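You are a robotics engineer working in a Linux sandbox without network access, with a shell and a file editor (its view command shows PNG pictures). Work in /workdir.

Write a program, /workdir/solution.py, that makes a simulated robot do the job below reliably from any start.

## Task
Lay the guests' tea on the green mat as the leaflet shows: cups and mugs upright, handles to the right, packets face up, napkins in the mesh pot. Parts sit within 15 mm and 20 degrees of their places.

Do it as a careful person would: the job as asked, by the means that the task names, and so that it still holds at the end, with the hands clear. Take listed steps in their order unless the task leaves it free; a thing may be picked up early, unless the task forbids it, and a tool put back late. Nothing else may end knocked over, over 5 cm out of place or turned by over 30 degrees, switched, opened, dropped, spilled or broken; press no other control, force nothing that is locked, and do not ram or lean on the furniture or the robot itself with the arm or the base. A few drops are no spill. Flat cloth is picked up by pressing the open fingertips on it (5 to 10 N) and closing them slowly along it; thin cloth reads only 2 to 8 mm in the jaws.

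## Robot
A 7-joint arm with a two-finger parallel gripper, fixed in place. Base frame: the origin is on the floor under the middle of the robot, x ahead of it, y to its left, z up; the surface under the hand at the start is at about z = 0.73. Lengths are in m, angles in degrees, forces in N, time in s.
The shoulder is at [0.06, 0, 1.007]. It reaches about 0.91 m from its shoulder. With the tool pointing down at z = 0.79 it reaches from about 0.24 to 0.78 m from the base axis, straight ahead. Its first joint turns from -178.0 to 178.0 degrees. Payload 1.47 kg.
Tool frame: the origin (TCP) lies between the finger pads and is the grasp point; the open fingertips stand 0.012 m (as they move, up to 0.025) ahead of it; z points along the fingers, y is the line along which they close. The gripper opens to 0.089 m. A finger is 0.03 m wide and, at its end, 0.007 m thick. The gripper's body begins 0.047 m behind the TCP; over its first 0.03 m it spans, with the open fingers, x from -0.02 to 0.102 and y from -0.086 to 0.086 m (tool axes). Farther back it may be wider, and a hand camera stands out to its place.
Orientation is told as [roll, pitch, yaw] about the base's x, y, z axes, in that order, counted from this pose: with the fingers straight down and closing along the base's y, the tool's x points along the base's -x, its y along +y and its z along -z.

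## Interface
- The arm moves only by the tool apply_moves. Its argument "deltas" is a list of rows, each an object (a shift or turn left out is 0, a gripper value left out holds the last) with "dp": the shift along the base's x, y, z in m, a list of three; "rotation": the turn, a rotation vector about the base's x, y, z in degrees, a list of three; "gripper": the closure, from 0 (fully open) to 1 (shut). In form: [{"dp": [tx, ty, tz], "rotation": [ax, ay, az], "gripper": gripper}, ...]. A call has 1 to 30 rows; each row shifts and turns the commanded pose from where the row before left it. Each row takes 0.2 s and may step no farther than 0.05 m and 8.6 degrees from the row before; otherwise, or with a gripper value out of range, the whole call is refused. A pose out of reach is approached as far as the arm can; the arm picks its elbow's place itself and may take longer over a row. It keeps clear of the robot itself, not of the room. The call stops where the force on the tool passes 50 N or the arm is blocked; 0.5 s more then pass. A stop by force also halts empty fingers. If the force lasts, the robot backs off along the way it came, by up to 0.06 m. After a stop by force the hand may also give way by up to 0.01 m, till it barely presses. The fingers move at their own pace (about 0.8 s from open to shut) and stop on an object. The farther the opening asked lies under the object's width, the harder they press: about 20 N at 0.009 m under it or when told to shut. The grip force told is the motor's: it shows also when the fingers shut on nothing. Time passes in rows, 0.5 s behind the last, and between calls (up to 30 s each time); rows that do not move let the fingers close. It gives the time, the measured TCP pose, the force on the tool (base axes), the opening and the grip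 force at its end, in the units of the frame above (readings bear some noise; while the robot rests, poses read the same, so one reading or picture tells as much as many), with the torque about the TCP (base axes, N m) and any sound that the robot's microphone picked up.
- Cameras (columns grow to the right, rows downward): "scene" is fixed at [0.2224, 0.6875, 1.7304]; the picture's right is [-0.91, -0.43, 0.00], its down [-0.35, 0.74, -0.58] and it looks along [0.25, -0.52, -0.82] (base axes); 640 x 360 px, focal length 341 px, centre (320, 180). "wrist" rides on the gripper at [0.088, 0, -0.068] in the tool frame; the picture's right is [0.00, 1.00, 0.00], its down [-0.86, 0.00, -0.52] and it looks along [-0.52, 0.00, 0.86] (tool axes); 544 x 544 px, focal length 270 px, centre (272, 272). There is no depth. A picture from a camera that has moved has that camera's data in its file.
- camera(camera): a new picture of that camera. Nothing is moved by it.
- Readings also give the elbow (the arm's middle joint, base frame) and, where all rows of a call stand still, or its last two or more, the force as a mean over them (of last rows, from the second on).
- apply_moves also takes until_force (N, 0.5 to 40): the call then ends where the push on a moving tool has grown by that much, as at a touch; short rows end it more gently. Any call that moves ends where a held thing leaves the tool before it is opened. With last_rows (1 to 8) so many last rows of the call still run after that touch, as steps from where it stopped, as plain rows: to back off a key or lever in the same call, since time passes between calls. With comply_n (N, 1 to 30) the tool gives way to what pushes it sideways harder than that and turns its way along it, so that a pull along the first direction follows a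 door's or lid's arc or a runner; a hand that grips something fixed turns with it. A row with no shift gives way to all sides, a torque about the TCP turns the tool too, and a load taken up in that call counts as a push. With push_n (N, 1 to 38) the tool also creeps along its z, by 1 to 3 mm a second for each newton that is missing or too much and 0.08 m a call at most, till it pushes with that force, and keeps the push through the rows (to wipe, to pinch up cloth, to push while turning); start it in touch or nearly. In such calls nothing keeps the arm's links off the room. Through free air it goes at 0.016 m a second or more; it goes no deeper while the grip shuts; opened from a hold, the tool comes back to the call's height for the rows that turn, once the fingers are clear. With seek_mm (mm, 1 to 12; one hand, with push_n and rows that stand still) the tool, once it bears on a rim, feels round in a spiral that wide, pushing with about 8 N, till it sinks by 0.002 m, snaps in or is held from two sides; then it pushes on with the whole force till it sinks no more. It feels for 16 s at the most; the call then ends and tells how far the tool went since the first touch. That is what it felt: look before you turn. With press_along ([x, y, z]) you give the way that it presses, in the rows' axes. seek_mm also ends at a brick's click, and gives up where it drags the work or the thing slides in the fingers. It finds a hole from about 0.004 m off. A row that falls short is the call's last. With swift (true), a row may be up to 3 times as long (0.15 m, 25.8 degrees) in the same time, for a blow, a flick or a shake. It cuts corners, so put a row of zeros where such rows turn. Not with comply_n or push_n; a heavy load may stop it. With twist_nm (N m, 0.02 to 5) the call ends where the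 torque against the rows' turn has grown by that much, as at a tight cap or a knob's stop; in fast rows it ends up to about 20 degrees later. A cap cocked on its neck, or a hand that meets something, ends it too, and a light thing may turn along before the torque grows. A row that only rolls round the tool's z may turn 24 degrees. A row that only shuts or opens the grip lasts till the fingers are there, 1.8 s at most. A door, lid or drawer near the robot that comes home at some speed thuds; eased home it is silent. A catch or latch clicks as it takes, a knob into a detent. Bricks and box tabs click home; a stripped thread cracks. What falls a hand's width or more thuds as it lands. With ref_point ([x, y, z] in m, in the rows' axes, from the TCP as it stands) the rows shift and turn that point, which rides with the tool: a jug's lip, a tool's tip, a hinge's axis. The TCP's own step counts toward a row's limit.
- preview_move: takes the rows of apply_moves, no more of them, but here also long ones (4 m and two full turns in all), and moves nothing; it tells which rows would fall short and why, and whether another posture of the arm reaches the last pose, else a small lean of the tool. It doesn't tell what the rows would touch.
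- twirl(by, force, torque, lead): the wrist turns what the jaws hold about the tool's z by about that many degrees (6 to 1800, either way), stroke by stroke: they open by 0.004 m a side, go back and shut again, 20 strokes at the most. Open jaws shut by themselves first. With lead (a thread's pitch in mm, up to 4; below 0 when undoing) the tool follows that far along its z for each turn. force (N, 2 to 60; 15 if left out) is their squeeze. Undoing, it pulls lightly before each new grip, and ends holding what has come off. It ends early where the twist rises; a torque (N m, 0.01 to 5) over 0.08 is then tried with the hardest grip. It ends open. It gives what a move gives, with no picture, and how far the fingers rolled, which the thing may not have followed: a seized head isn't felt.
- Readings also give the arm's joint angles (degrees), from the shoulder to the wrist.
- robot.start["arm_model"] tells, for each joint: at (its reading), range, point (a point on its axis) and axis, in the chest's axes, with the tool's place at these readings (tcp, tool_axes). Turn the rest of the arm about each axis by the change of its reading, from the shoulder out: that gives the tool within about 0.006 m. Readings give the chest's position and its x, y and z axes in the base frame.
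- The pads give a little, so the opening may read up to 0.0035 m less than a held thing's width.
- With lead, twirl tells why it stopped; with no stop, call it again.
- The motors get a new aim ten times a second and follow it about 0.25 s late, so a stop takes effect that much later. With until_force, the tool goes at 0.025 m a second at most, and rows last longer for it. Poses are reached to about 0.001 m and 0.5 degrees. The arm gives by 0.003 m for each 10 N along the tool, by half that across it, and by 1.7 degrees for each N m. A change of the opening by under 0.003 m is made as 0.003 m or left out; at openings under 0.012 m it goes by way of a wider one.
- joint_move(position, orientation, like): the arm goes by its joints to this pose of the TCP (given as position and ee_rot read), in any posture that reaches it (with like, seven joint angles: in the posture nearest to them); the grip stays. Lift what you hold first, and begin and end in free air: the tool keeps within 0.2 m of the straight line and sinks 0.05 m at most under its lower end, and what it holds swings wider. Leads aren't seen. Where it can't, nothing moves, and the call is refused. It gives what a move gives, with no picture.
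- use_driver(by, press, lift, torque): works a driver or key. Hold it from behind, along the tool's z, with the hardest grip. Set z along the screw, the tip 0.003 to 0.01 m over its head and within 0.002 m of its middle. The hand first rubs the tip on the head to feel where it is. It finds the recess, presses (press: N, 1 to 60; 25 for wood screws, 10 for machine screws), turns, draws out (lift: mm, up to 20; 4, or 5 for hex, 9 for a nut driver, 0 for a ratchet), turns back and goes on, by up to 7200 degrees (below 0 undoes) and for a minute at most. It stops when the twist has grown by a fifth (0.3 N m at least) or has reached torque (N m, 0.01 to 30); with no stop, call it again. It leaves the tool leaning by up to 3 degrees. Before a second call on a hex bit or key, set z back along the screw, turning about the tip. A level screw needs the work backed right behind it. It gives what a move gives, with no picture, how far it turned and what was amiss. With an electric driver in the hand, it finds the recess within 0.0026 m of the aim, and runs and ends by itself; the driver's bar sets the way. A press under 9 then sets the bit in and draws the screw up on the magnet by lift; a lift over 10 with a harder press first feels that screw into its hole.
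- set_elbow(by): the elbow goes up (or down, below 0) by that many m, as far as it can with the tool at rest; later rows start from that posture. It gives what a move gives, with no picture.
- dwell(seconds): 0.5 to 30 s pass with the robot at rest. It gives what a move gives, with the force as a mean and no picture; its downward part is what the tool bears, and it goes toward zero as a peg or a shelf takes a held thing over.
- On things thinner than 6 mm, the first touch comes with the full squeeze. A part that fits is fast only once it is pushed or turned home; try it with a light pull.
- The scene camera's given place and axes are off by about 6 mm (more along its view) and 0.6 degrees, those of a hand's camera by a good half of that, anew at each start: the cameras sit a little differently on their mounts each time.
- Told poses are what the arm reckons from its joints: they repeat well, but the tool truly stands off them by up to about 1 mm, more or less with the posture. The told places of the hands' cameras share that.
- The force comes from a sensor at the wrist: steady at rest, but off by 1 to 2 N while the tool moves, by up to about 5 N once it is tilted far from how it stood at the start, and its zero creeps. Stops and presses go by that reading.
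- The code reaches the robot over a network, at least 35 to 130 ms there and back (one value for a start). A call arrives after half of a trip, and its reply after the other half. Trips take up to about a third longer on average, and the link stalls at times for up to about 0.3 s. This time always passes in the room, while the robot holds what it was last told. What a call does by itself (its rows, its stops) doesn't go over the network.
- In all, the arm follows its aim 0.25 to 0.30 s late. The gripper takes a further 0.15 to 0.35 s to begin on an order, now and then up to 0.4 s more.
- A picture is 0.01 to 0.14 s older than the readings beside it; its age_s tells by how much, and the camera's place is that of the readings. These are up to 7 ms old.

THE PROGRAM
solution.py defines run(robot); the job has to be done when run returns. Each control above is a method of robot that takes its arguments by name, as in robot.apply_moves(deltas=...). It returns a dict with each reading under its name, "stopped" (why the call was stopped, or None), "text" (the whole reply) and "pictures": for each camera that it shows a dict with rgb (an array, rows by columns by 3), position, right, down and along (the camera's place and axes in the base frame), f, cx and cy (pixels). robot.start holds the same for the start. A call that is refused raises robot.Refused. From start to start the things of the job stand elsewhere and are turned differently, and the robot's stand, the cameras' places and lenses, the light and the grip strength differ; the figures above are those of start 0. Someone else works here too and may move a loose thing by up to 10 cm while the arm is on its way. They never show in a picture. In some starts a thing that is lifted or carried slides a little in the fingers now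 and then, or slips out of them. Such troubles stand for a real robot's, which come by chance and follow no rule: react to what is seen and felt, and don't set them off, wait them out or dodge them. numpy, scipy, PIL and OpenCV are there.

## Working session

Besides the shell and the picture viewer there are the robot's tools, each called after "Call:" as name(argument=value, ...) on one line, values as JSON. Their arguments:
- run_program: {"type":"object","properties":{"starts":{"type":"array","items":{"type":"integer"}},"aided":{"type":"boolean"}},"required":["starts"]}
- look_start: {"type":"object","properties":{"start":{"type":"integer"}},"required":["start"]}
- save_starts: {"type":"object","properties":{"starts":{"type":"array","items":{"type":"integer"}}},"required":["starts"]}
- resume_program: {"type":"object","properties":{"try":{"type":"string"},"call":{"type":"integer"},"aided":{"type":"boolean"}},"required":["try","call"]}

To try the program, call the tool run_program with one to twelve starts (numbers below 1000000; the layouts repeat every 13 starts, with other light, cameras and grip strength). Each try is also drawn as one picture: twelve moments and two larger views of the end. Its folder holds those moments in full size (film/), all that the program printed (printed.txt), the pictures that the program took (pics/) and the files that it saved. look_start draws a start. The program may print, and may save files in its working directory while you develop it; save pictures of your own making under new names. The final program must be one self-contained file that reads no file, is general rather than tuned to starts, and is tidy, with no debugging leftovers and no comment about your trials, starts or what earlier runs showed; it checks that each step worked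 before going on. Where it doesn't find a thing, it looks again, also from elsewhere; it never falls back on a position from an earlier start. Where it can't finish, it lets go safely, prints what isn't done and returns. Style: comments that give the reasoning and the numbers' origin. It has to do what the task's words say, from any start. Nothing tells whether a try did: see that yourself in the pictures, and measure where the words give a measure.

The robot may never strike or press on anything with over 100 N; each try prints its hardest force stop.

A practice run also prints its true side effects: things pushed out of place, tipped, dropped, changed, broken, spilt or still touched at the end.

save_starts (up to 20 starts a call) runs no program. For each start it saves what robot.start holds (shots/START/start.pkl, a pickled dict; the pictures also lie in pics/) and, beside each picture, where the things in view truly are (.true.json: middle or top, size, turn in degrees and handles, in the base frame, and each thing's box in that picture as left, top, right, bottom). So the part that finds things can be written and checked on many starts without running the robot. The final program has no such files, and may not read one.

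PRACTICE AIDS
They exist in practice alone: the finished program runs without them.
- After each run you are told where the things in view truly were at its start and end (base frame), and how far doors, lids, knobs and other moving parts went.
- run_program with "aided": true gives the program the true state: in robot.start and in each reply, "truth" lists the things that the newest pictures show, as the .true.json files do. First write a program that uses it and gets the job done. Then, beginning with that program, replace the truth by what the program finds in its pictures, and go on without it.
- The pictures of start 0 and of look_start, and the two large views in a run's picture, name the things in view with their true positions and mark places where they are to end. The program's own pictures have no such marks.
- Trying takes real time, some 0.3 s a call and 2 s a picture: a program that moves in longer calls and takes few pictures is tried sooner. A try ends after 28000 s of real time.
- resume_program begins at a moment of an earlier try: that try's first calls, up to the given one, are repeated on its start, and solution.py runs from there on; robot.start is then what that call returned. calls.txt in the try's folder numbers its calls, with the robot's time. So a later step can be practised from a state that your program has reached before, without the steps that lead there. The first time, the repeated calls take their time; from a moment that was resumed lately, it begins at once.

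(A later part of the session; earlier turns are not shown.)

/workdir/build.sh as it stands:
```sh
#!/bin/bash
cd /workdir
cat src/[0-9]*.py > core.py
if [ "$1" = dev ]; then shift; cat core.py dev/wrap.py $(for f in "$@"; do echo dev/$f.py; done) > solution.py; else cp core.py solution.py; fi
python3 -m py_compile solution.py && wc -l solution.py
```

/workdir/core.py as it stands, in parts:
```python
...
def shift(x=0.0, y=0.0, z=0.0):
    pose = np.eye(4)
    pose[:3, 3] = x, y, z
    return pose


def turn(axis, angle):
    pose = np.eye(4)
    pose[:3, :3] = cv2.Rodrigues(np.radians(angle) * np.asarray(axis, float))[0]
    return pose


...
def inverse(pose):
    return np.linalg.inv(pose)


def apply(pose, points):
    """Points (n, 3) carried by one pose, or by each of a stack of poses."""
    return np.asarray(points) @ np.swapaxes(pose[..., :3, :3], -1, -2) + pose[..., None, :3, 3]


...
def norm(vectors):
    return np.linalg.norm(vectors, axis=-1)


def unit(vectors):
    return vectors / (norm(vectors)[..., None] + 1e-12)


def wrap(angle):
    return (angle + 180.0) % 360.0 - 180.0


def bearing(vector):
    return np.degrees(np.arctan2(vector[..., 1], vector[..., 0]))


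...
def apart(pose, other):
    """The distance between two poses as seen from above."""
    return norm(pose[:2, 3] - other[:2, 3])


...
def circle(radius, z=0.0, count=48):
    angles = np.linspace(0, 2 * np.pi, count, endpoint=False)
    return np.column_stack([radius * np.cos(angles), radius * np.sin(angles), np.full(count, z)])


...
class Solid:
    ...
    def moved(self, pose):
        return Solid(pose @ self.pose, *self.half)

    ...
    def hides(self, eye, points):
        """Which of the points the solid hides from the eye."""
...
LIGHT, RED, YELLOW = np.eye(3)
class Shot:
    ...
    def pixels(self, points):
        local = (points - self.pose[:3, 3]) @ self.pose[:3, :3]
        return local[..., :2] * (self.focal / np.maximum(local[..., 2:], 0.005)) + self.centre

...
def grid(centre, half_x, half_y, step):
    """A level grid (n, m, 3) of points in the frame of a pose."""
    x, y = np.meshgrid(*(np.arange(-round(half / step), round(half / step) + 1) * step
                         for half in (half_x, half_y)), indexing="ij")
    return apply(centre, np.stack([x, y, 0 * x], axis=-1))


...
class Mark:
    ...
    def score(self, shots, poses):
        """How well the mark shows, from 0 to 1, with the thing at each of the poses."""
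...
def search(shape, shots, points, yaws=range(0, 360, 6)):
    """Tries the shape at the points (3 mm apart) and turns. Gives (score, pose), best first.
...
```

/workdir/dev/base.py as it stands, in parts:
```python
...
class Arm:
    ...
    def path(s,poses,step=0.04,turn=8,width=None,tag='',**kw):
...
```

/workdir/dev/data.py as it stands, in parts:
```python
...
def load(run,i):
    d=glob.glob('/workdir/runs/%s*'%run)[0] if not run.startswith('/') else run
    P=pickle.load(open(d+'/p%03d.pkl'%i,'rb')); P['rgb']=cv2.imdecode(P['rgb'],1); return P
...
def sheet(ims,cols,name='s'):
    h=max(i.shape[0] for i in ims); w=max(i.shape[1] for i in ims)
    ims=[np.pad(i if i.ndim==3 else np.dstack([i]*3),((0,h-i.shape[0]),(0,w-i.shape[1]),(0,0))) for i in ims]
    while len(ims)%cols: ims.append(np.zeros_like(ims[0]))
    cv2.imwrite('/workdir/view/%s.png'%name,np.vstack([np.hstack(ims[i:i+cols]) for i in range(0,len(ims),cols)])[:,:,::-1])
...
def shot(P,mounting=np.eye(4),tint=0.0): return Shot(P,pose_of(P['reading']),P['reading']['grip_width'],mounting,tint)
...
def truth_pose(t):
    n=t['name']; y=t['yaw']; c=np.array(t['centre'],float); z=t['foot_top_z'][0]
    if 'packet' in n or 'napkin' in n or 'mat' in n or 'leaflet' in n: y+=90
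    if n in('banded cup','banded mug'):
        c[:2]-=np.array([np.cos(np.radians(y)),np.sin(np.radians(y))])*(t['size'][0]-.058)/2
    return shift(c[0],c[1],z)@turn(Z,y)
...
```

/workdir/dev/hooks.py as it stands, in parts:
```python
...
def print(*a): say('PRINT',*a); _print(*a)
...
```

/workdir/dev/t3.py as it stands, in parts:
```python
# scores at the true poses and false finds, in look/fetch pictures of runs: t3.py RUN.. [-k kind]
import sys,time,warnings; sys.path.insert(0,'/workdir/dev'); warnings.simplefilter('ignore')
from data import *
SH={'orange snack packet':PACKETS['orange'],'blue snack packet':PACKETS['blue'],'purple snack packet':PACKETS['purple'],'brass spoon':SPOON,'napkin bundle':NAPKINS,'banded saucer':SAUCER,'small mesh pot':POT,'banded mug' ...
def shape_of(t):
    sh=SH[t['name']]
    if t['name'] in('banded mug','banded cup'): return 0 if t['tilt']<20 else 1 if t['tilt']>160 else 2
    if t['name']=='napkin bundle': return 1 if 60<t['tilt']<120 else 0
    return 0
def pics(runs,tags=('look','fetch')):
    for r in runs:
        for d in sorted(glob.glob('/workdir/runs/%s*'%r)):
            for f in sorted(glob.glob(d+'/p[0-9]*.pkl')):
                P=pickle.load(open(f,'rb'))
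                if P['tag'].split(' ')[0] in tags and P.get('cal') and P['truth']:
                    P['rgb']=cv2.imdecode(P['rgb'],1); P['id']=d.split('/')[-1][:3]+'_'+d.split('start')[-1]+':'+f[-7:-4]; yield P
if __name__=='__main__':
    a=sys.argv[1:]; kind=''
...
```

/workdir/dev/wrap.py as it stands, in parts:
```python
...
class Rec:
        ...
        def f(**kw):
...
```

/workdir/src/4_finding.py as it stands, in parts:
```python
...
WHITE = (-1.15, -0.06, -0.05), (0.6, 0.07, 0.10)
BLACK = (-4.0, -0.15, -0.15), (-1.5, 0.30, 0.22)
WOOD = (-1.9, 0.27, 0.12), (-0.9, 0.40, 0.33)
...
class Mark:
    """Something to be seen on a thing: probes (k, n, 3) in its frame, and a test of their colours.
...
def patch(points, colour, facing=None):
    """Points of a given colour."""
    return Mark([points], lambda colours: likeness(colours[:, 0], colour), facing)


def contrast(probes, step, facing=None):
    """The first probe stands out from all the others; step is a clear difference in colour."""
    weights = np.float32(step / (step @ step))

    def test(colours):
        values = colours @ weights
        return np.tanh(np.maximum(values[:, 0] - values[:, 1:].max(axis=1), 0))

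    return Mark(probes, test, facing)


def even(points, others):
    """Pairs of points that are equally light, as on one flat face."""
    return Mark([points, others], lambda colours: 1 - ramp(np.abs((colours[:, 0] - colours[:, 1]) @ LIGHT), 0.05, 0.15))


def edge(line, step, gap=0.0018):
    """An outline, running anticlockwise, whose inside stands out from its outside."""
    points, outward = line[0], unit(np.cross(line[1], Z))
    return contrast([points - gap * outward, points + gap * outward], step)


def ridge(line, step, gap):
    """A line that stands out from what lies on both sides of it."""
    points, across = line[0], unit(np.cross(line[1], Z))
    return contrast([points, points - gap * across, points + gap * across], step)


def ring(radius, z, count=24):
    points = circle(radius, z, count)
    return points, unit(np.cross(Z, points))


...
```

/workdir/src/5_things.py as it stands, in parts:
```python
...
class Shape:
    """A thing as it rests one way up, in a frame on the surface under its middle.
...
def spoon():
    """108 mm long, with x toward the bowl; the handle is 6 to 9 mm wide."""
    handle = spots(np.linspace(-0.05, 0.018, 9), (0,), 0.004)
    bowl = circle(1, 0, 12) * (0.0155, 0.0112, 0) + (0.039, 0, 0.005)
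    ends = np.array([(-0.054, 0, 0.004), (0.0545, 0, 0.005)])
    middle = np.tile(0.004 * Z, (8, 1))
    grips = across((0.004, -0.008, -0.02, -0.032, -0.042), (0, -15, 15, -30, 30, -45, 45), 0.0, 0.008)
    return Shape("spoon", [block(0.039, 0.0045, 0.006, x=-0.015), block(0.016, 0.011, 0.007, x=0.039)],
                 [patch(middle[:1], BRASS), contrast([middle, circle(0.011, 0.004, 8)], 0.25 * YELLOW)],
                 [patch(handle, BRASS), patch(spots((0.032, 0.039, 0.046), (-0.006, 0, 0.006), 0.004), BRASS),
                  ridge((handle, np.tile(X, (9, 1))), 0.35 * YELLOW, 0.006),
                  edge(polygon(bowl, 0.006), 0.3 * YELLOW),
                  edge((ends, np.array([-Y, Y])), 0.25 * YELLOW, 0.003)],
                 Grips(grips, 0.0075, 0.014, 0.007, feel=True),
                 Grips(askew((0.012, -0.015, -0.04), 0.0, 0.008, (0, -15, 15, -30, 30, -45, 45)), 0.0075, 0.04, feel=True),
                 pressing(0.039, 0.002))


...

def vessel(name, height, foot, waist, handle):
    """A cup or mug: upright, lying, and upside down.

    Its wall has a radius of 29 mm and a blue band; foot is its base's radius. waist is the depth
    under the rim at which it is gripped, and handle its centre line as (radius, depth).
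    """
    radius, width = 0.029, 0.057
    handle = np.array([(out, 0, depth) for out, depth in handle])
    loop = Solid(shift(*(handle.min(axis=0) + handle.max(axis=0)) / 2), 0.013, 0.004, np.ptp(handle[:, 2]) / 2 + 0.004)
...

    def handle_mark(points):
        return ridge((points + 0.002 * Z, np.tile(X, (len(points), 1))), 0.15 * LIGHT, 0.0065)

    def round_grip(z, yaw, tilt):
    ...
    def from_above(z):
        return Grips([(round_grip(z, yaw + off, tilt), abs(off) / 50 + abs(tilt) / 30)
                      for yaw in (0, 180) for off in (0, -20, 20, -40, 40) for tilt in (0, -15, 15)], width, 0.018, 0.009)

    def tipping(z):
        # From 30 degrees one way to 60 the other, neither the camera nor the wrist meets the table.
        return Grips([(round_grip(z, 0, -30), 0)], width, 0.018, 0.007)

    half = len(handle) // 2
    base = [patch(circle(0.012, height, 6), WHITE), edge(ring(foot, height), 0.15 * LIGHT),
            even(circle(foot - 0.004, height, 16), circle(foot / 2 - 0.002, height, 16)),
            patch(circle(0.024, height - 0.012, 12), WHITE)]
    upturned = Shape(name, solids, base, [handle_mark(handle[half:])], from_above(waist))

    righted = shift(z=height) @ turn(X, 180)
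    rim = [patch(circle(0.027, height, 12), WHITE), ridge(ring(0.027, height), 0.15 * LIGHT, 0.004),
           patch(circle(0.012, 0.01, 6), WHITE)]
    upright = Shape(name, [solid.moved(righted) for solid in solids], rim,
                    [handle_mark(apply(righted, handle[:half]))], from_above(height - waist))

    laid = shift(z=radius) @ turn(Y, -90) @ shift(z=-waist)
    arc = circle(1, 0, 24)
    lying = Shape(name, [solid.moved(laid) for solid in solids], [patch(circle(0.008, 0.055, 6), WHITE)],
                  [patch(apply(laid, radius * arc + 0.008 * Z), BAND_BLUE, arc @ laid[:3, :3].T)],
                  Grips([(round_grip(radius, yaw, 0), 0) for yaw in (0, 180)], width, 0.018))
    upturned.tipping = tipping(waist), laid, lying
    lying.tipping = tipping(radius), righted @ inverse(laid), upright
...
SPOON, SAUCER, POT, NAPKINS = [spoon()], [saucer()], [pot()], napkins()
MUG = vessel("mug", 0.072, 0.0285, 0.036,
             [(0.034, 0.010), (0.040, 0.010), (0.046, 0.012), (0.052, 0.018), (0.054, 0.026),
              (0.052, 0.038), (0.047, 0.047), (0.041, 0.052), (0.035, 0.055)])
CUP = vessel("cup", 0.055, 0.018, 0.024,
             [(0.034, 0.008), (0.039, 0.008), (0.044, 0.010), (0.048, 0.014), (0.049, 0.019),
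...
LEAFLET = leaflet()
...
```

```bash
cd /workdir && cat > dev/t7.py <<'E'
# true vs false finds of one kind over look+survey pictures: t7.py kind shapeidx [show]
import sys,os; sys.path.insert(0,'/workdir/dev')
from t3 import *
from multiprocessing import Pool
kind,k=sys.argv[1],int(sys.argv[2]); name=[n for n in SH if kind in n][0]; sh=SH[name][k]
RUNS=os.environ.get('R','014 015 016').split()
def job(f):
    P=pickle.load(open(f,'rb')); tag=P['tag']
    if not(P['truth'] and (tag.startswith('look') and (sh.name in tag or int(f[-7:-4])%5==0 or 'cup' in tag and kind=='mug') or tag=='survey' and P['cal'][0] is not None)): return [],[]
    P['rgb']=cv2.imdecode(P['rgb'],1); mat,mo,ti=P['cal']; s=shot(P,mo,ti); eye=s.pose[:3,3]; id=f.split('/')[-2][:3]+'_'+f.split('/')[-2].split('start')[-1]+':'+f[-7:-4]
    T=[t for t in P['truth'] if t['name']==name and shape_of(t)==k]
    ctr=eye+s.pose[:3,2]*(mat[2,3]-eye[2])/s.pose[2,2]; ray=s.pose[:3,:3]@np.array([0,-72/270,1]); ctr=eye+ray*(mat[2,3]-eye[2])/ray[2]
    h=.55*(eye[2]-mat[2,3])*(1.5 if tag=='survey' else 1)
    pts=grid(shift(*ctr),h,h,.003).reshape(-1,3); pts=pts[unit(eye-pts)[:,2]>.6]; q=apply(inverse(mat),pts); pts=pts[(q[:,0]>-.19)&((q[:,0]<.22)|(abs(q[:,1])>.23))&(q[:,0]<.42)&(q[:,1]>-.52)]; pts[:,2]=mat[2,3]-.002
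    def crop(p,txt):
        c=s.pixels(apply(p,[[0,0,sh.height/2]]))[0]; hh=.075*s.focal/norm(eye-p[:3,3]); z=110/hh
        A=np.array([[z,0,110-z*c[0]],[0,z,110-z*c[1]]]); im=cv2.warpAffine(P['rgb'],A,(220,220),flags=cv2.INTER_CUBIC); im=np.clip(im*(215/max(60,np.percentile(im,98))),0,255).astype(np.uint8)
        for m,col in zip((sh.round_marks+sh.marks)[1::],itertools.cycle([(255,0,0),(0,255,0),(0,0,255),(255,0,255),(255,255,0),(0,255,255)])):
            if os.environ.get('M') or m is (sh.marks or sh.round_marks)[-1] or m is sh.round_marks[min(1,len(sh.round_marks)-1)]:
                for q in s.pixels(apply(p,m.probes[0]))@A[:,:2].T+A[:,2]: cv2.circle(im,tuple(int(x) for x in q.round()),1,col,-1)
        cv2.putText(im,txt,(3,12),0,.4,(255,255,0),1); return im
    ms=lambda p:[round(float(m.score([s],p[None])[0]),2) for m in sh.round_marks+sh.marks]
    F=[];R=[]; found=search(sh,[s],pts) if len(pts) else []
    for c,q in found:
        if all(apart(q,truth_pose(t))>(.02 if tag=='survey' or k==2 else .012) for t in T): F.append((c,id,ms(q),crop(q,'%s %.2f'%(id,c))))
    for t in T:
        tp=truth_pose(t)
        if k==2: tp=None
        if tp is None or norm(s.pixels(np.array([t['centre']]))[0]-(272,200))>(170 if tag=='survey' else 110): continue
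        m=[x for x in found if apart(x[1],tp)<.012]
        c,p=m[0] if m else (0,tp); e=inverse(tp)@p; dy=abs(wrap(bearing(e[:,0])*360/sh.period))*sh.period/360 if sh.marks else 0
        R.append((c,id,ms(p),crop(p,'%s %.2f'%(id,c)),tag=='survey',dy,*(1e3*e[:2,3])))
    return R,F
if __name__=='__main__':
    fs=[f for r in RUNS for d in sorted(glob.glob('/workdir/runs/%s*'%r)) for f in sorted(glob.glob(d+'/p[0-9]*.pkl'))]
    with Pool(2) as p: o=p.map(job,fs,8)
    R=sorted([x for a,b in o for x in a],key=lambda x:x[0]); F=sorted([x for a,b in o for x in b],key=lambda x:-x[0])
    np.set_printoptions(precision=2,suppress=True,linewidth=200)
    for sv in (False,True):
        v=[x for x in R if x[4]==sv]
        if not v: continue
        x=np.array([y[5:] for y in v]); print('survey' if sv else 'look',len(v),'scores',np.percentile([y[0] for y in v],[0,5,25,50]),'err mean',x.mean(0),'max',abs(x).max(0),'badyaw',[y[1] for y in v if y[5]>10][:6],'marks',np.nanmedian([y[2] for y in v],0))
        for y in v[:3]: print('   low',round(y[0],2),y[1],y[2])
    for y in F[:6]: print('   false',round(y[0],2),y[1],y[2])
    sheet([y[3] for y in ([x for x in R if not x[4]][:4]+[x for x in R if x[4]][:3])+F[:7]],7,'s_%s%d'%(kind,k))
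E
export OMP_NUM_THREADS=1 OPENBLAS_NUM_THREADS=1; time (for a in "mug 1" "cup 1" "mug 0" "cup 0"; do echo $a; python3 dev/t7.py $a; done); python3 -c "
import cv2,numpy as np
cv2.imwrite('view/s.png',np.vstack([cv2.imread('view/s_%s.png'%n) for n in ('mug1','cup1','mug0','cup0')]))"
```

```text
mug 1
look 57 scores [0.9  0.91 0.96 0.97] err mean [ 7.14 -0.24 -0.13] max [126.63   2.23   2.42] badyaw ['016_22:028', '015_17:051', '015_17:049'] marks [1.   0.96 0.85 1.   1.  ]
   low 0.9 016_13:024 [1.0, 0.95, 0.76, 1.0, 0.77]
   low 0.9 015_17:029 [1.0, 0.92, 0.81, 0.99, 0.78]
   low 0.91 016_13:026 [1.0, 0.96, 0.76, 1.0, 0.79]
survey 16 scores [0.94 0.94 0.96 0.96] err mean [ 1.09 -0.73  0.78] max [3.38 1.77 2.71] badyaw [] marks [1.   0.94 0.86 1.   0.99]
   low 0.94 015_17:008 [1.0, 0.92, 0.77, 1.0, 0.99]
   low 0.94 016_24:008 [1.0, 0.91, 0.84, 1.0, 0.92]
   low 0.95 015_17:008 [1.0, 0.86, 0.94, 1.0, 0.9]
   false 0.88 015_16:048 [1.0, 0.59, 0.86, 1.0, 0.99]
   false 0.88 016_21:042 [1.0, 0.55, 0.92, 1.0, 0.98]
   false 0.86 014_16:069 [1.0, 0.58, 0.86, 1.0, 0.89]
   false 0.83 016_24:004 [1.0, 0.43, 0.93, 1.0, 0.95]
   false 0.83 015_16:039 [1.0, 0.49, 1.0, 1.0, 0.76]
   false 0.83 015_16:051 [1.0, 0.56, 0.69, 1.0, 0.96]
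cup 1
look 64 scores [0.9  0.9  0.92 0.92] err mean [ 1.21 -1.32 -0.32] max [4.   3.14 2.58] badyaw [] marks [1.   0.66 1.   1.   0.99]
   low 0.9 014_16:094 [1.0, 0.56, 1.0, 1.0, 0.99]
   low 0.9 014_16:090 [1.0, 0.56, 1.0, 1.0, 0.99]
   low 0.9 014_16:102 [1.0, 0.56, 1.0, 1.0, 0.99]
survey 16 scores [0.89 0.91 0.92 0.93] err mean [0.67 0.42 1.24] max [1.5  1.25 3.18] badyaw [] marks [1.   0.68 1.   1.   0.99]
   low 0.89 015_17:008 [1.0, 0.52, 1.0, 1.0, 1.0]
   low 0.91 015_16:008 [1.0, 0.6, 1.0, 1.0, 0.99]
   low 0.92 016_13:008 [1.0, 0.63, 1.0, 1.0, 0.97]
   false 0.92 016_21:070 [0.86, 0.8, 0.91, 1.0, 0.99]
   false 0.86 016_19:006 [1.0, 0.57, 0.88, 0.92, 0.95]
   false 0.86 016_19:006 [1.0, 0.58, 0.99, 0.75, 0.99]
   false 0.85 015_17:006 [1.0, 0.48, 0.99, 0.89, 1.0]
   false 0.85 015_17:005 [1.0, 0.55, 0.99, 0.79, 0.95]
   false 0.85 016_19:006 [1.0, 0.51, 0.94, 0.87, 1.0]
mug 0
look 65 scores [0.   0.   0.   0.84] err mean [ 4.11 -0.15 -0.21] max [97.25  3.76  2.53] badyaw ['016_13:060', '016_20:073'] marks [1.   0.97 0.5  1.  ]
   low 0 015_16:049 [1.0, 0.98, 0.0, 0.99]
   low 0 015_17:039 [1.0, 0.99, 0.07, 0.95]
   low 0 015_17:057 [1.0, 0.99, 0.06, 0.75]
   false 1.0 016_21:135 [1.0, 0.96, 1.0, 0.99]
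   false 0.99 016_21:145 [1.0, 0.98, 0.95, 0.99]
   false 0.98 015_17:125 [1.0, 0.89, 1.0, 1.0]
   false 0.98 016_13:103 [1.0, 0.9, 1.0, 0.99]
   false 0.98 016_21:140 [1.0, 0.89, 1.0, 1.0]
   false 0.97 016_13:104 [1.0, 0.94, 1.0, 0.91]
cup 0
look 42 scores [0.   0.67 0.93 1.  ] err mean [ 1.19 -0.65 -0.3 ] max [2.87 3.1  2.15] badyaw [] marks [1.   0.97 1.   1.  ]
   low 0 016_13:102 [1.0, 0.97, 0.0, 0.98]
   low 0.63 016_13:103 [1.0, 0.91, 0.16, 1.0]
   low 0.67 016_24:102 [1.0, 0.94, 0.19, 1.0]
   false 0.83 015_16:050 [1.0, 0.89, 0.53, 0.99]
   false 0.82 016_21:045 [1.0, 0.54, 0.82, 0.97]
   false 0.81 016_21:060 [1.0, 0.53, 0.78, 0.98]
   false 0.8 016_21:070 [1.0, 0.44, 0.88, 1.0]
   false 0.79 016_21:145 [1.0, 0.49, 0.77, 1.0]
   false 0.79 015_17:040 [1.0, 0.45, 0.95, 0.86]
real	0m58.011s
user	1m44.983s
sys	0m5.688s
```

View /workdir/view/s.png

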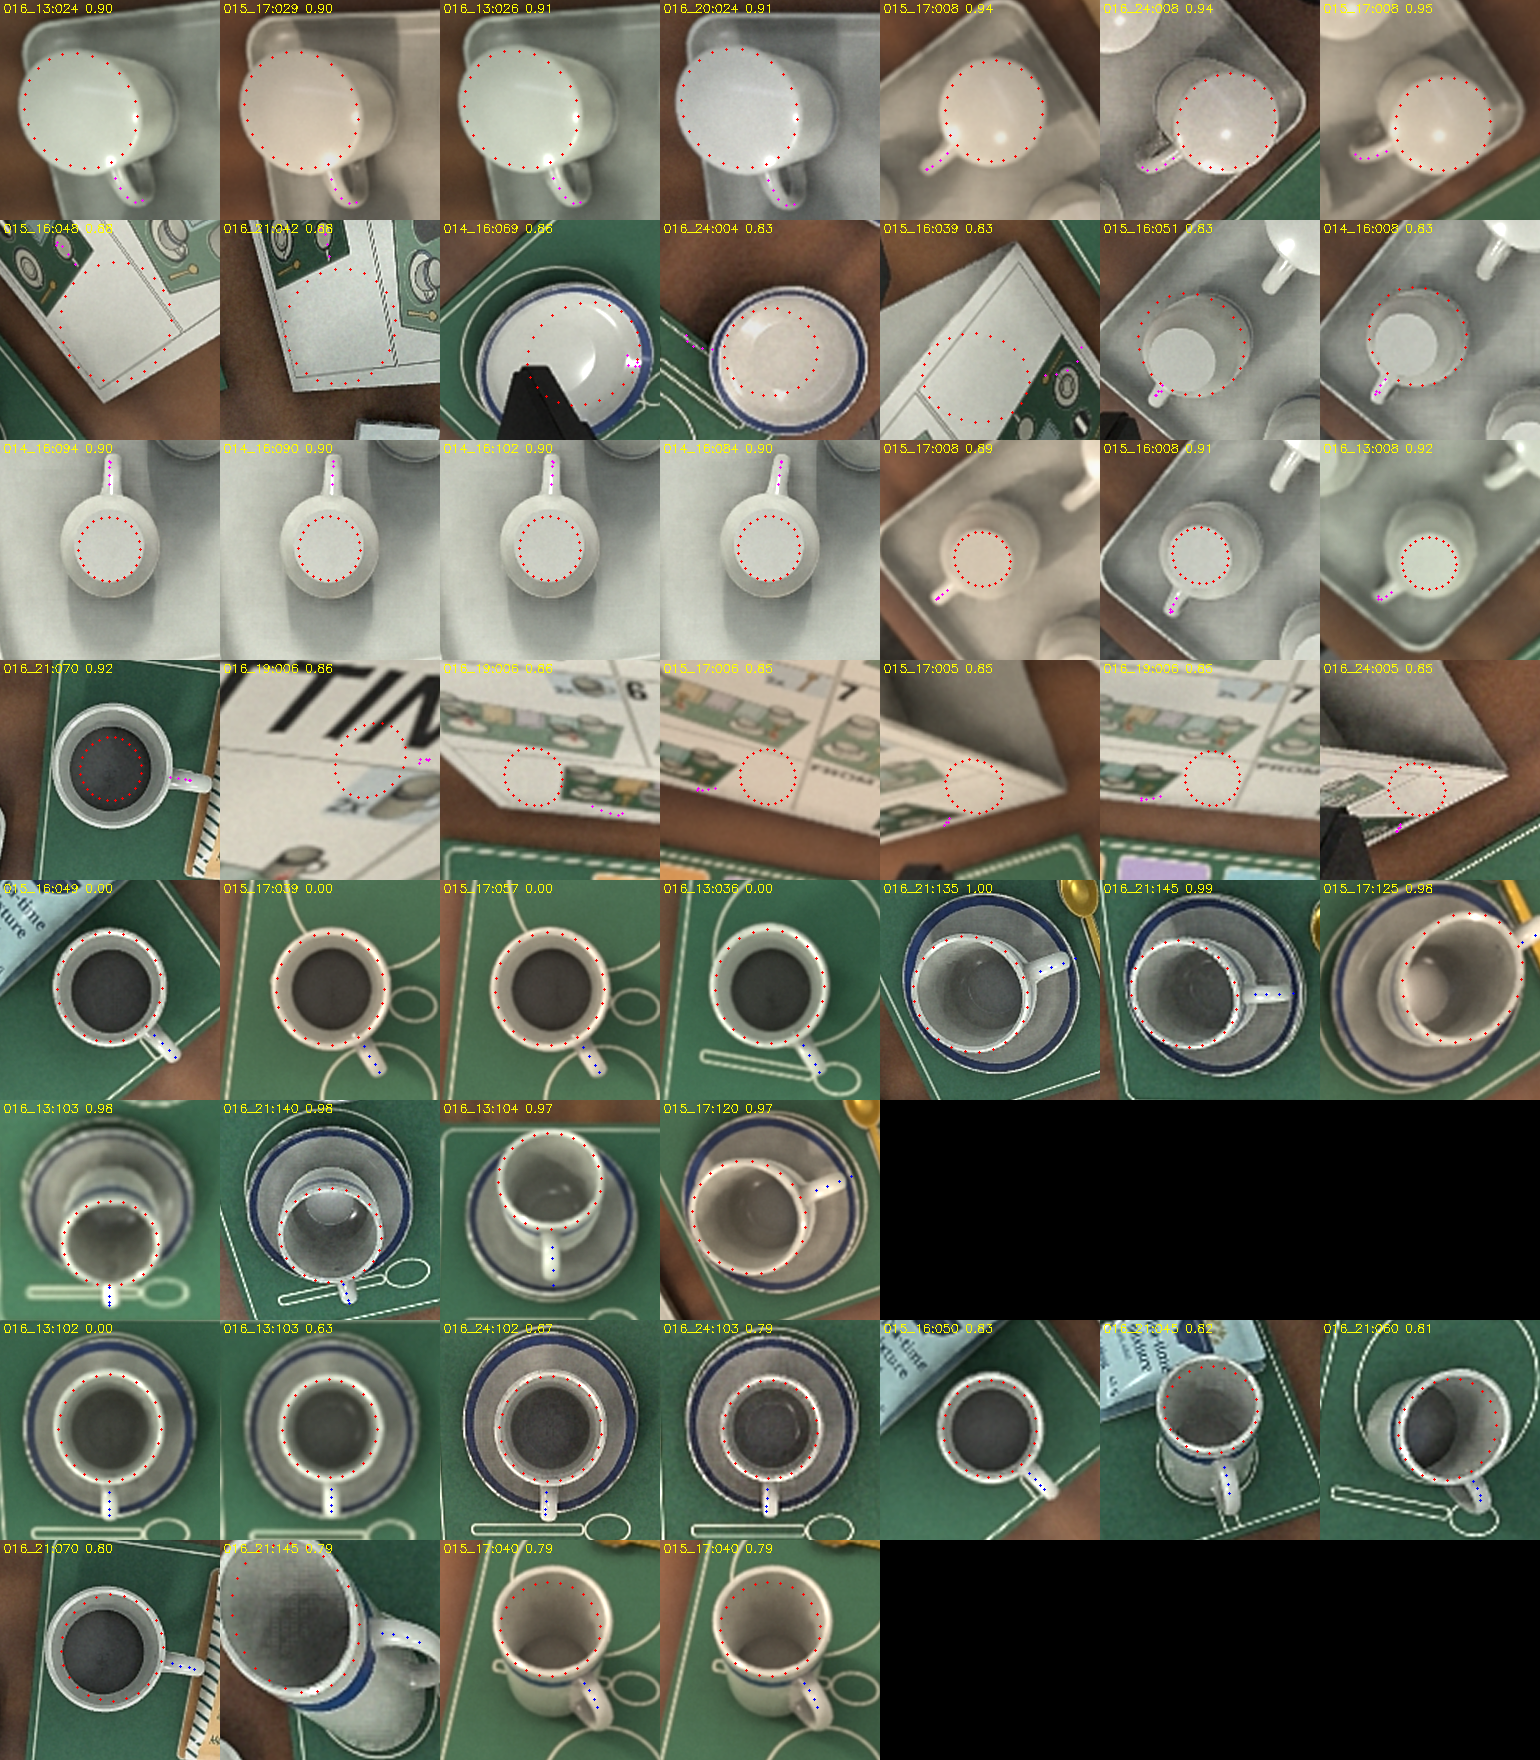

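```bash
cd /workdir && python3 - <<'E'
import re
p='src/4_finding.py'; s=open(p).read()
s=s.replace('''BLACK = (-4.0''','''SHADED_WHITE = (-3.0, -0.08, -0.08), (0.6, 0.09, 0.16)
BLACK = (-4.0''')
s=s.replace('''def contrast(probes, step, facing=None):
    """The first probe stands out from all the others; step is a clear difference in colour."""
    weights = np.float32(step / (step @ step))

    def test(colours):
        values = colours @ weights
        return np.tanh(np.maximum(values[:, 0] - values[:, 1:].max(axis=1), 0))

    return Mark(probes, test, facing)
''','''def contrast(inner, outer, step):
    """All the inner probes stand out from all the outer ones; step is a clear difference in colour."""
    weights = np.float32(step / (step @ step))

    def test(colours):
        values = colours @ weights
        return np.tanh(np.maximum(values[:, :len(inner)].min(axis=1) - values[:, len(inner):].max(axis=1), 0))

    return Mark([*inner, *outer], test)
''')
s=s.replace('''    return contrast([points - gap * outward, points + gap * outward], step)
''','''    return contrast([points - gap * outward], [points + gap * outward], step)


def border(line, gap=0.0018):
    """An outline across which the colour changes either way, and more than it does along it."""
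    points, along, outward = line[0], gap * line[1], gap * unit(np.cross(line[1], Z))

    def test(colours):
        over, beside = (norm((colours[:, k] - colours[:, k + 1]) * np.float32((1, 2, 2))) for k in (0, 2))
        return np.tanh(np.maximum(over - beside, 0) / 0.05)

    return Mark([points - outward, points + outward, points - along - outward, points + along - outward], test)
''')
s=s.replace('''def ridge(line, step, gap):
    """A line that stands out from what lies on both sides of it."""
    points, across = line[0], unit(np.cross(line[1], Z))
    return contrast([points, points - gap * across, points + gap * across], step)
''','''def ridge(line, step, gap, inner=(0,)):
    """A line that stands out from what lies on both sides of it, at each of the inner offsets."""
    points, across = line[0], unit(np.cross(line[1], Z))
    return contrast([points + off * across for off in inner], [points - gap * across, points + gap * across], step)
''')
open(p,'w').write(s)
p='src/5_things.py'; s=open(p).read()
s=s.replace("contrast([middle, circle(0.011, 0.004, 8)], 0.25 * YELLOW)","contrast([middle], [circle(0.011, 0.004, 8)], 0.25 * YELLOW)")
s=s.replace('''    def handle_mark(points):
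        return ridge((points + 0.002 * Z, np.tile(X, (len(points), 1))), 0.15 * LIGHT, 0.0065)
''','''    def handle_marks(points):
        # Its width of 8 mm tells it from the lines that are printed on the mat.
        points = points + 0.002 * Z
        return [ridge((points, np.tile(X, (len(points), 1))), 0.1 * LIGHT, 0.007, (-0.0018, 0.0018)),
                patch(np.vstack([points - 0.002 * Y, points + 0.002 * Y]), WHITE)]
''')
s=s.replace('''edge(ring(foot, height), 0.15 * LIGHT),
            even(circle(foot - 0.004, height, 16), circle(foot / 2 - 0.002, height, 16)),
            patch(circle(0.024, height - 0.012, 12), WHITE)]
    upturned = Shape(name, solids, base, [handle_mark(handle[half:])], from_above(waist))''','''edge(ring(foot, height), 0.08 * LIGHT - 0.025 * YELLOW),
            even(circle(foot - 0.004, height, 16), circle(foot / 2 - 0.002, height, 16)),
            border(ring(radius, belly))]
    upturned = Shape(name, solids, base, handle_marks(handle[half:]), from_above(waist))''')
s=s.replace('''patch(circle(0.012, 0.01, 6), WHITE)]''','''patch(circle(0.018, height, 8), SHADED_WHITE)]''')
s=s.replace("[handle_mark(apply(righted, handle[:half]))]","handle_marks(apply(righted, handle[:half]))")
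s=s.replace("def vessel(name, height, foot, waist, handle):","def vessel(name, height, foot, belly, waist, handle):")
s=s.replace('"mug", 0.072, 0.0285, 0.036','"mug", 0.072, 0.0285, 0.071, 0.036').replace('"cup", 0.055, 0.018, 0.024','"cup", 0.055, 0.018, 0.030, 0.024')
open(p,'w').write(s)
p='dev/t7.py'; s=open(p).read()
s=s.replace("pts[:,2]=mat[2,3]-.002\n","""pts[:,2]=mat[2,3]-.002
    L=LEAF.get(f.split('/')[-2])
    if L is not None and len(pts): pts=pts[~np.any([x.moved(L).hides(eye,pts) for x in LEAFLET.solids],0)]
""")
s=s.replace("def job(f):","""LEAF={}
for d in [d for r in RUNS for d in glob.glob('/workdir/runs/%s*'%r)]:
    for i in range(9):
        if not os.path.exists(d+'/p%03d.pkl'%i): break
        for t in pickle.load(open(d+'/p%03d.pkl'%i,'rb'))['truth'] or []:
            if 'leaflet' in t['name']: LEAF[d.split('/')[-1]]=shift(*t['centre'][:2],.73)@turn(Z,t['yaw']+90)@shift(-.0965)
def job(f):""")
s=s.replace("if all(apart(q,truth_pose(t))>(.02 if tag=='survey' or k==2 else .012) for t in T):","if all(apart(q,truth_pose(t))>(.02 if tag=='survey' or k==2 else .012) for t in T) and not(kind=='mug' and any(t['name']=='banded cup' and t['tilt']<20 and t['foot_top_z'][0]>.736 and apart(q,truth_pose(t))<.03 for t in P['truth'])):")
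open(p,'w').write(s)
E
./build.sh; export OMP_NUM_THREADS=1 OPENBLAS_NUM_THREADS=1; for a in "mug 1" "cup 1" "mug 0" "cup 0"; do echo $a; python3 dev/t7.py $a; done
```

```text
1611 solution.py
mug 1
look 57 scores [0.93 0.94 0.97 0.98] err mean [ 1.81 -0.5  -0.25] max [5.62 2.45 2.7 ] badyaw [] marks [1.   0.99 0.87 1.   1.   1.  ]
   low 0.93 016_13:024 [1.0, 0.97, 0.78, 1.0, 0.79, 1.0]
   low 0.93 016_13:026 [1.0, 0.97, 0.79, 1.0, 0.8, 1.0]
   low 0.93 015_17:029 [1.0, 0.98, 0.81, 0.99, 0.79, 1.0]
survey 16 scores [0.96 0.96 0.98 0.98] err mean [ 1.1  -0.87  0.75] max [2.62 2.05 2.97] badyaw [] marks [1.   0.98 0.86 0.99 1.   1.  ]
   low 0.96 015_17:008 [1.0, 0.96, 0.79, 0.96, 1.0, 1.0]
   low 0.97 016_24:008 [1.0, 0.98, 0.84, 0.99, 0.93, 1.0]
   low 0.98 015_17:008 [1.0, 0.97, 0.91, 0.98, 0.94, 1.0]
   false 0.85 015_16:051 [1.0, 0.71, 0.66, 0.8, 0.94, 1.0]
   false 0.83 016_22:008 [1.0, 0.7, 0.52, 0.83, 0.99, 1.0]
   false 0.83 016_20:049 [1.0, 0.68, 0.63, 0.7, 0.98, 1.0]
   false 0.82 014_16:008 [1.0, 0.7, 0.6, 0.69, 1.0, 1.0]
   false 0.82 015_16:008 [1.0, 0.74, 0.54, 0.74, 0.98, 1.0]
   false 0.82 016_13:008 [1.0, 0.74, 0.46, 0.84, 1.0, 1.0]
cup 1
look 64 scores [0.91 0.92 0.93 0.95] err mean [ 1.1  -1.22 -0.3 ] max [2.88 3.39 3.17] badyaw [] marks [1.   0.78 1.   0.97 1.   1.  ]
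   low 0.91 015_17:082 [1.0, 0.75, 1.0, 0.73, 0.96, 1.0]
   low 0.92 016_21:079 [1.0, 0.85, 1.0, 0.66, 0.98, 1.0]
   low 0.92 016_20:088 [1.0, 0.75, 1.0, 0.79, 0.94, 1.0]
survey 16 scores [0.88 0.9  0.93 0.94] err mean [1.09 1.12 1.63] max [2.38 2.65 3.75] badyaw [] marks [1.   0.82 1.   0.8  1.   1.  ]
   low 0.88 015_17:008 [1.0, 0.6, 1.0, 0.7, 1.0, 1.0]
   low 0.91 015_16:008 [1.0, 0.71, 1.0, 0.77, 1.0, 1.0]
   low 0.92 014_16:008 [1.0, 0.75, 1.0, 0.77, 1.0, 1.0]
   false 0.96 016_21:070 [0.86, 0.92, 0.94, 0.97, 0.99, 1.0]
   false 0.9 016_20:075 [0.69, 0.88, 0.84, 0.98, 1.0, 1.0]
   false 0.83 016_21:135 [1.0, 0.32, 0.98, 0.98, 1.0, 1.0]
   false 0.81 016_22:065 [0.4, 0.9, 0.84, 0.86, 0.99, 1.0]
   false 0.8 015_17:125 [1.0, 0.72, 0.62, 0.55, 1.0, 1.0]
   false 0.8 015_16:065 [0.35, 0.95, 0.74, 0.98, 1.0, 1.0]
mug 0
look 65 scores [0.95 0.97 1.   1.  ] err mean [ 1.51  0.11 -0.4 ] max [3.75 1.71 2.43] badyaw [] marks [1.   0.98 1.   1.   1.  ]
   low 0.95 015_17:058 [1.0, 0.98, 1.0, 0.74, 1.0]
   low 0.95 015_17:040 [1.0, 0.99, 1.0, 0.74, 1.0]
   low 0.95 016_13:060 [1.0, 0.9, 1.0, 0.83, 1.0]
   false 0.8 015_17:102 [0.67, 0.47, 1.0, 1.0, 0.99]
   false 0.76 016_13:087 [0.51, 0.46, 1.0, 1.0, 1.0]
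   false 0.76 016_20:043 [1.0, 0.3, 1.0, 0.77, 1.0]
   false 0.75 016_13:104 [0.92, 0.38, 1.0, 0.65, 1.0]
   false 0.75 015_17:045 [1.0, 0.32, 1.0, 0.7, 1.0]
   false 0.75 015_16:110 [0.79, 0.38, 0.99, 0.74, 1.0]
cup 0
look 42 scores [0.94 0.94 0.99 1.  ] err mean [ 1.68 -0.69 -0.32] max [3.   3.11 2.15] badyaw [] marks [1.   0.97 1.   1.   1.  ]
   low 0.94 015_17:120 [1.0, 0.68, 1.0, 1.0, 1.0]
   low 0.94 016_22:105 [1.0, 0.7, 1.0, 1.0, 1.0]
   low 0.94 015_17:115 [1.0, 0.71, 1.0, 1.0, 1.0]
   false 0.99 015_16:050 [1.0, 0.89, 1.0, 1.0, 1.0]
   false 0.9 016_21:045 [1.0, 0.55, 1.0, 0.99, 1.0]
   false 0.89 016_21:035 [1.0, 0.54, 1.0, 0.99, 1.0]
   false 0.89 016_21:145 [1.0, 0.53, 1.0, 0.99, 1.0]
   false 0.89 016_24:103 [1.0, 0.52, 1.0, 1.0, 1.0]
   false 0.89 016_13:103 [1.0, 0.52, 1.0, 1.0, 1.0]
```

```bash
cd /workdir && export OMP_NUM_THREADS=1 OPENBLAS_NUM_THREADS=1; sed -i 's/for y in v\[:3\]/for y in v[:2]/; s/for y in F\[:6\]/for y in F[:3]/' dev/t7.py; for a in "orange 0" "purple 0" "blue 0" "spoon 0" "saucer 0" "pot 0" "napkin 1"; do echo $a; python3 dev/t7.py $a; done; python3 -c "
import cv2,numpy as np
cv2.imwrite('view/s.png',np.vstack([cv2.imread('view/s_%s.png'%n)[:220] for n in ('orange0','blue0','spoon0','saucer0','pot0','napkin1')]))"
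```

```text
orange 0
look 22 scores [0.82 0.83 0.84 0.87] err mean [ 0.81 -1.29 -0.86] max [3.   2.48 2.68] badyaw [] marks [0.74 1.   0.72 0.99 0.93]
   low 0.82 016_22:013 [0.58, 1.0, 0.72, 1.0, 0.83]
   low 0.83 016_24:013 [0.65, 1.0, 0.67, 1.0, 0.82]
survey 18 scores [0.64 0.74 0.77 0.84] err mean [ 0.92 -1.96 -0.46] max [2.5  3.4  2.48] badyaw [] marks [0.71 1.   0.7  0.97 0.94]
   low 0.64 016_19:005 [0.83, 0.33, 0.4, 0.93, 0.94]
   low 0.76 016_22:005 [0.75, 0.6, 0.67, 0.93, 0.84]
   false 0.68 016_21:145 [0.75, 1.0, 0.42, 0.75, 0.57]
   false 0.67 016_22:030 [0.67, 1.0, 0.49, 0.67, 0.56]
   false 0.62 016_13:013 [0.75, 1.0, 0.43, 0.58, 0.46]
purple 0
look 17 scores [0.85 0.87 0.89 0.9 ] err mean [ 0.7  -1.64 -0.25] max [2.25 3.64 3.12] badyaw [] marks [0.83 1.   0.78 1.   0.95]
   low 0.85 016_22:018 [0.64, 1.0, 0.8, 1.0, 0.82]
   low 0.87 016_21:045 [0.68, 1.0, 0.74, 0.99, 0.95]
survey 16 scores [0.66 0.71 0.87 0.9 ] err mean [ 0.41 -1.27 -1.05] max [0.75 2.7  3.82] badyaw [] marks [0.83 1.   0.73 0.99 0.95]
   low 0.66 014_16:005 [0.37, 1.0, 0.56, 0.79, 0.73]
   low 0.73 015_16:005 [0.37, 1.0, 0.7, 0.89, 0.85]
   false 0.66 016_21:145 [0.7, 1.0, 0.44, 0.62, 0.59]
   false 0.64 015_17:125 [0.67, 1.0, 0.46, 0.71, 0.47]
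   false 0.63 016_13:060 [0.75, 1.0, 0.43, 0.62, 0.48]
blue 0
look 18 scores [0.87 0.9  0.91 0.93] err mean [ 0.69 -1.75 -0.23] max [1.5  2.91 2.61] badyaw [] marks [0.83 1.   0.86 1.   0.93]
   low 0.87 016_21:045 [0.78, 1.0, 0.84, 1.0, 0.74]
   low 0.9 016_20:023 [0.83, 1.0, 0.87, 1.0, 0.78]
survey 18 scores [0.83 0.86 0.88 0.92] err mean [ 0.54 -2.07 -0.35] max [1.25 2.81 2.5 ] badyaw [] marks [0.83 1.   0.83 1.   0.97]
   low 0.83 016_19:005 [0.83, 0.67, 0.74, 1.0, 0.92]
   low 0.87 016_13:005 [0.83, 0.88, 0.7, 1.0, 0.89]
   false 0.68 016_21:145 [0.75, 1.0, 0.49, 0.67, 0.57]
   false 0.66 015_16:050 [0.83, 1.0, 0.52, 0.62, 0.44]
   false 0.66 014_16:028 [0.75, 1.0, 0.44, 0.6, 0.6]
spoon 0
look 78 scores [0.88 0.9  0.92 0.93] err mean [ 0.72  0.87 -0.47] max [2.62 3.86 3.24] badyaw [] marks [1.   0.76 1.   1.   0.89 0.85 0.97]
   low 0.88 015_17:040 [1.0, 0.75, 1.0, 1.0, 0.81, 0.66, 0.96]
   low 0.89 016_13:060 [1.0, 0.77, 1.0, 1.0, 0.83, 0.75, 0.89]
survey 22 scores [0.72 0.73 0.85 0.86] err mean [ 1.08  0.87 -0.03] max [3.62 4.71 4.99] badyaw [] marks [1.   0.73 1.   1.   0.7  0.69 0.92]
   low 0.72 015_17:008 [0.72, 0.65, 0.91, 0.89, 0.44, 0.56, 0.93]
   low 0.72 016_13:008 [1.0, 0.7, 0.83, 1.0, 0.32, 0.7, 0.72]
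   false 0.65 015_16:013 [1.0, 0.77, 0.78, 0.78, 0.63, 0.32, 0.45]
   false 0.65 016_22:008 [1.0, 0.77, 1.0, 0.6, 0.72, 0.26, 0.47]
   false 0.64 015_17:115 [1.0, 0.76, 0.78, 0.78, 0.64, 0.34, 0.41]
saucer 0
look 50 scores [0.85 0.88 0.97 0.99] err mean [ 0.    0.24 -0.01] max [0.   2.68 1.6 ] badyaw [] marks [1.   0.99 0.95]
   low 0.85 015_17:120 [1.0, 0.77, 0.76]
   low 0.86 016_21:140 [1.0, 0.81, 0.76]
survey 18 scores [0.84 0.85 0.9  0.96] err mean [0.   0.13 0.02] max [0.   1.87 1.38] badyaw [] marks [1.   0.92 0.94]
   low 0.84 016_13:004 [1.0, 0.7, 0.81]
   low 0.86 015_17:004 [1.0, 0.73, 0.83]
   false 0.38 015_16:065 [0.3, 0.34, 0.5]
   false 0.38 016_22:100 [0.64, 0.16, 0.48]
   false 0.36 016_21:145 [0.45, 0.23, 0.4]
pot 0
look 15 scores [0.69 0.86 0.97 0.97] err mean [0.   0.1  0.36] max [0.   1.52 2.12] badyaw [] marks [0.99 0.92 1.  ]
   low 0.69 016_21:145 [1.0, 0.93, 0.33]
   low 0.93 015_17:125 [0.87, 0.89, 1.0]
survey 13 scores [0.91 0.91 0.93 0.96] err mean [ 0.   -0.14  0.31] max [0.   1.66 1.98] badyaw [] marks [1.   0.91 0.97]
   low 0.91 016_22:008 [0.96, 0.82, 0.92]
   low 0.92 016_19:007 [0.99, 0.91, 0.83]
   false 0.4 016_24:007 [0.42, 0.19, 0.75]
   false 0.39 016_22:118 [0.67, 0.28, 0.29]
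   false 0.37 016_24:114 [0.55, 0.32, 0.27]
napkin 1
look 13 scores [0.95 0.95 0.96 0.96] err mean [ 0.25 -0.11  0.38] max [0.5  1.03 1.37] badyaw [] marks [1.   0.83 0.95 1.   0.97]
   low 0.95 015_17:134 [1.0, 0.83, 0.94, 1.0, 0.97]
   low 0.95 015_17:126 [1.0, 0.83, 0.95, 1.0, 0.95]
survey 10 scores [0.92 0.92 0.93 0.94] err mean [ 0.26 -0.32  0.54] max [0.5  1.17 1.43] badyaw [] marks [1.   0.82 0.93 1.   0.94]
   low 0.92 016_24:004 [1.0, 0.81, 0.94, 1.0, 0.79]
   low 0.93 015_17:005 [1.0, 0.8, 0.89, 1.0, 0.92]
   false 0.62 016_20:133 [1.0, 0.67, 0.75, 0.67, 0.26]
   false 0.62 016_20:129 [1.0, 0.67, 0.77, 0.67, 0.25]
   false 0.62 016_24:119 [1.0, 0.67, 0.78, 0.67, 0.24]
```

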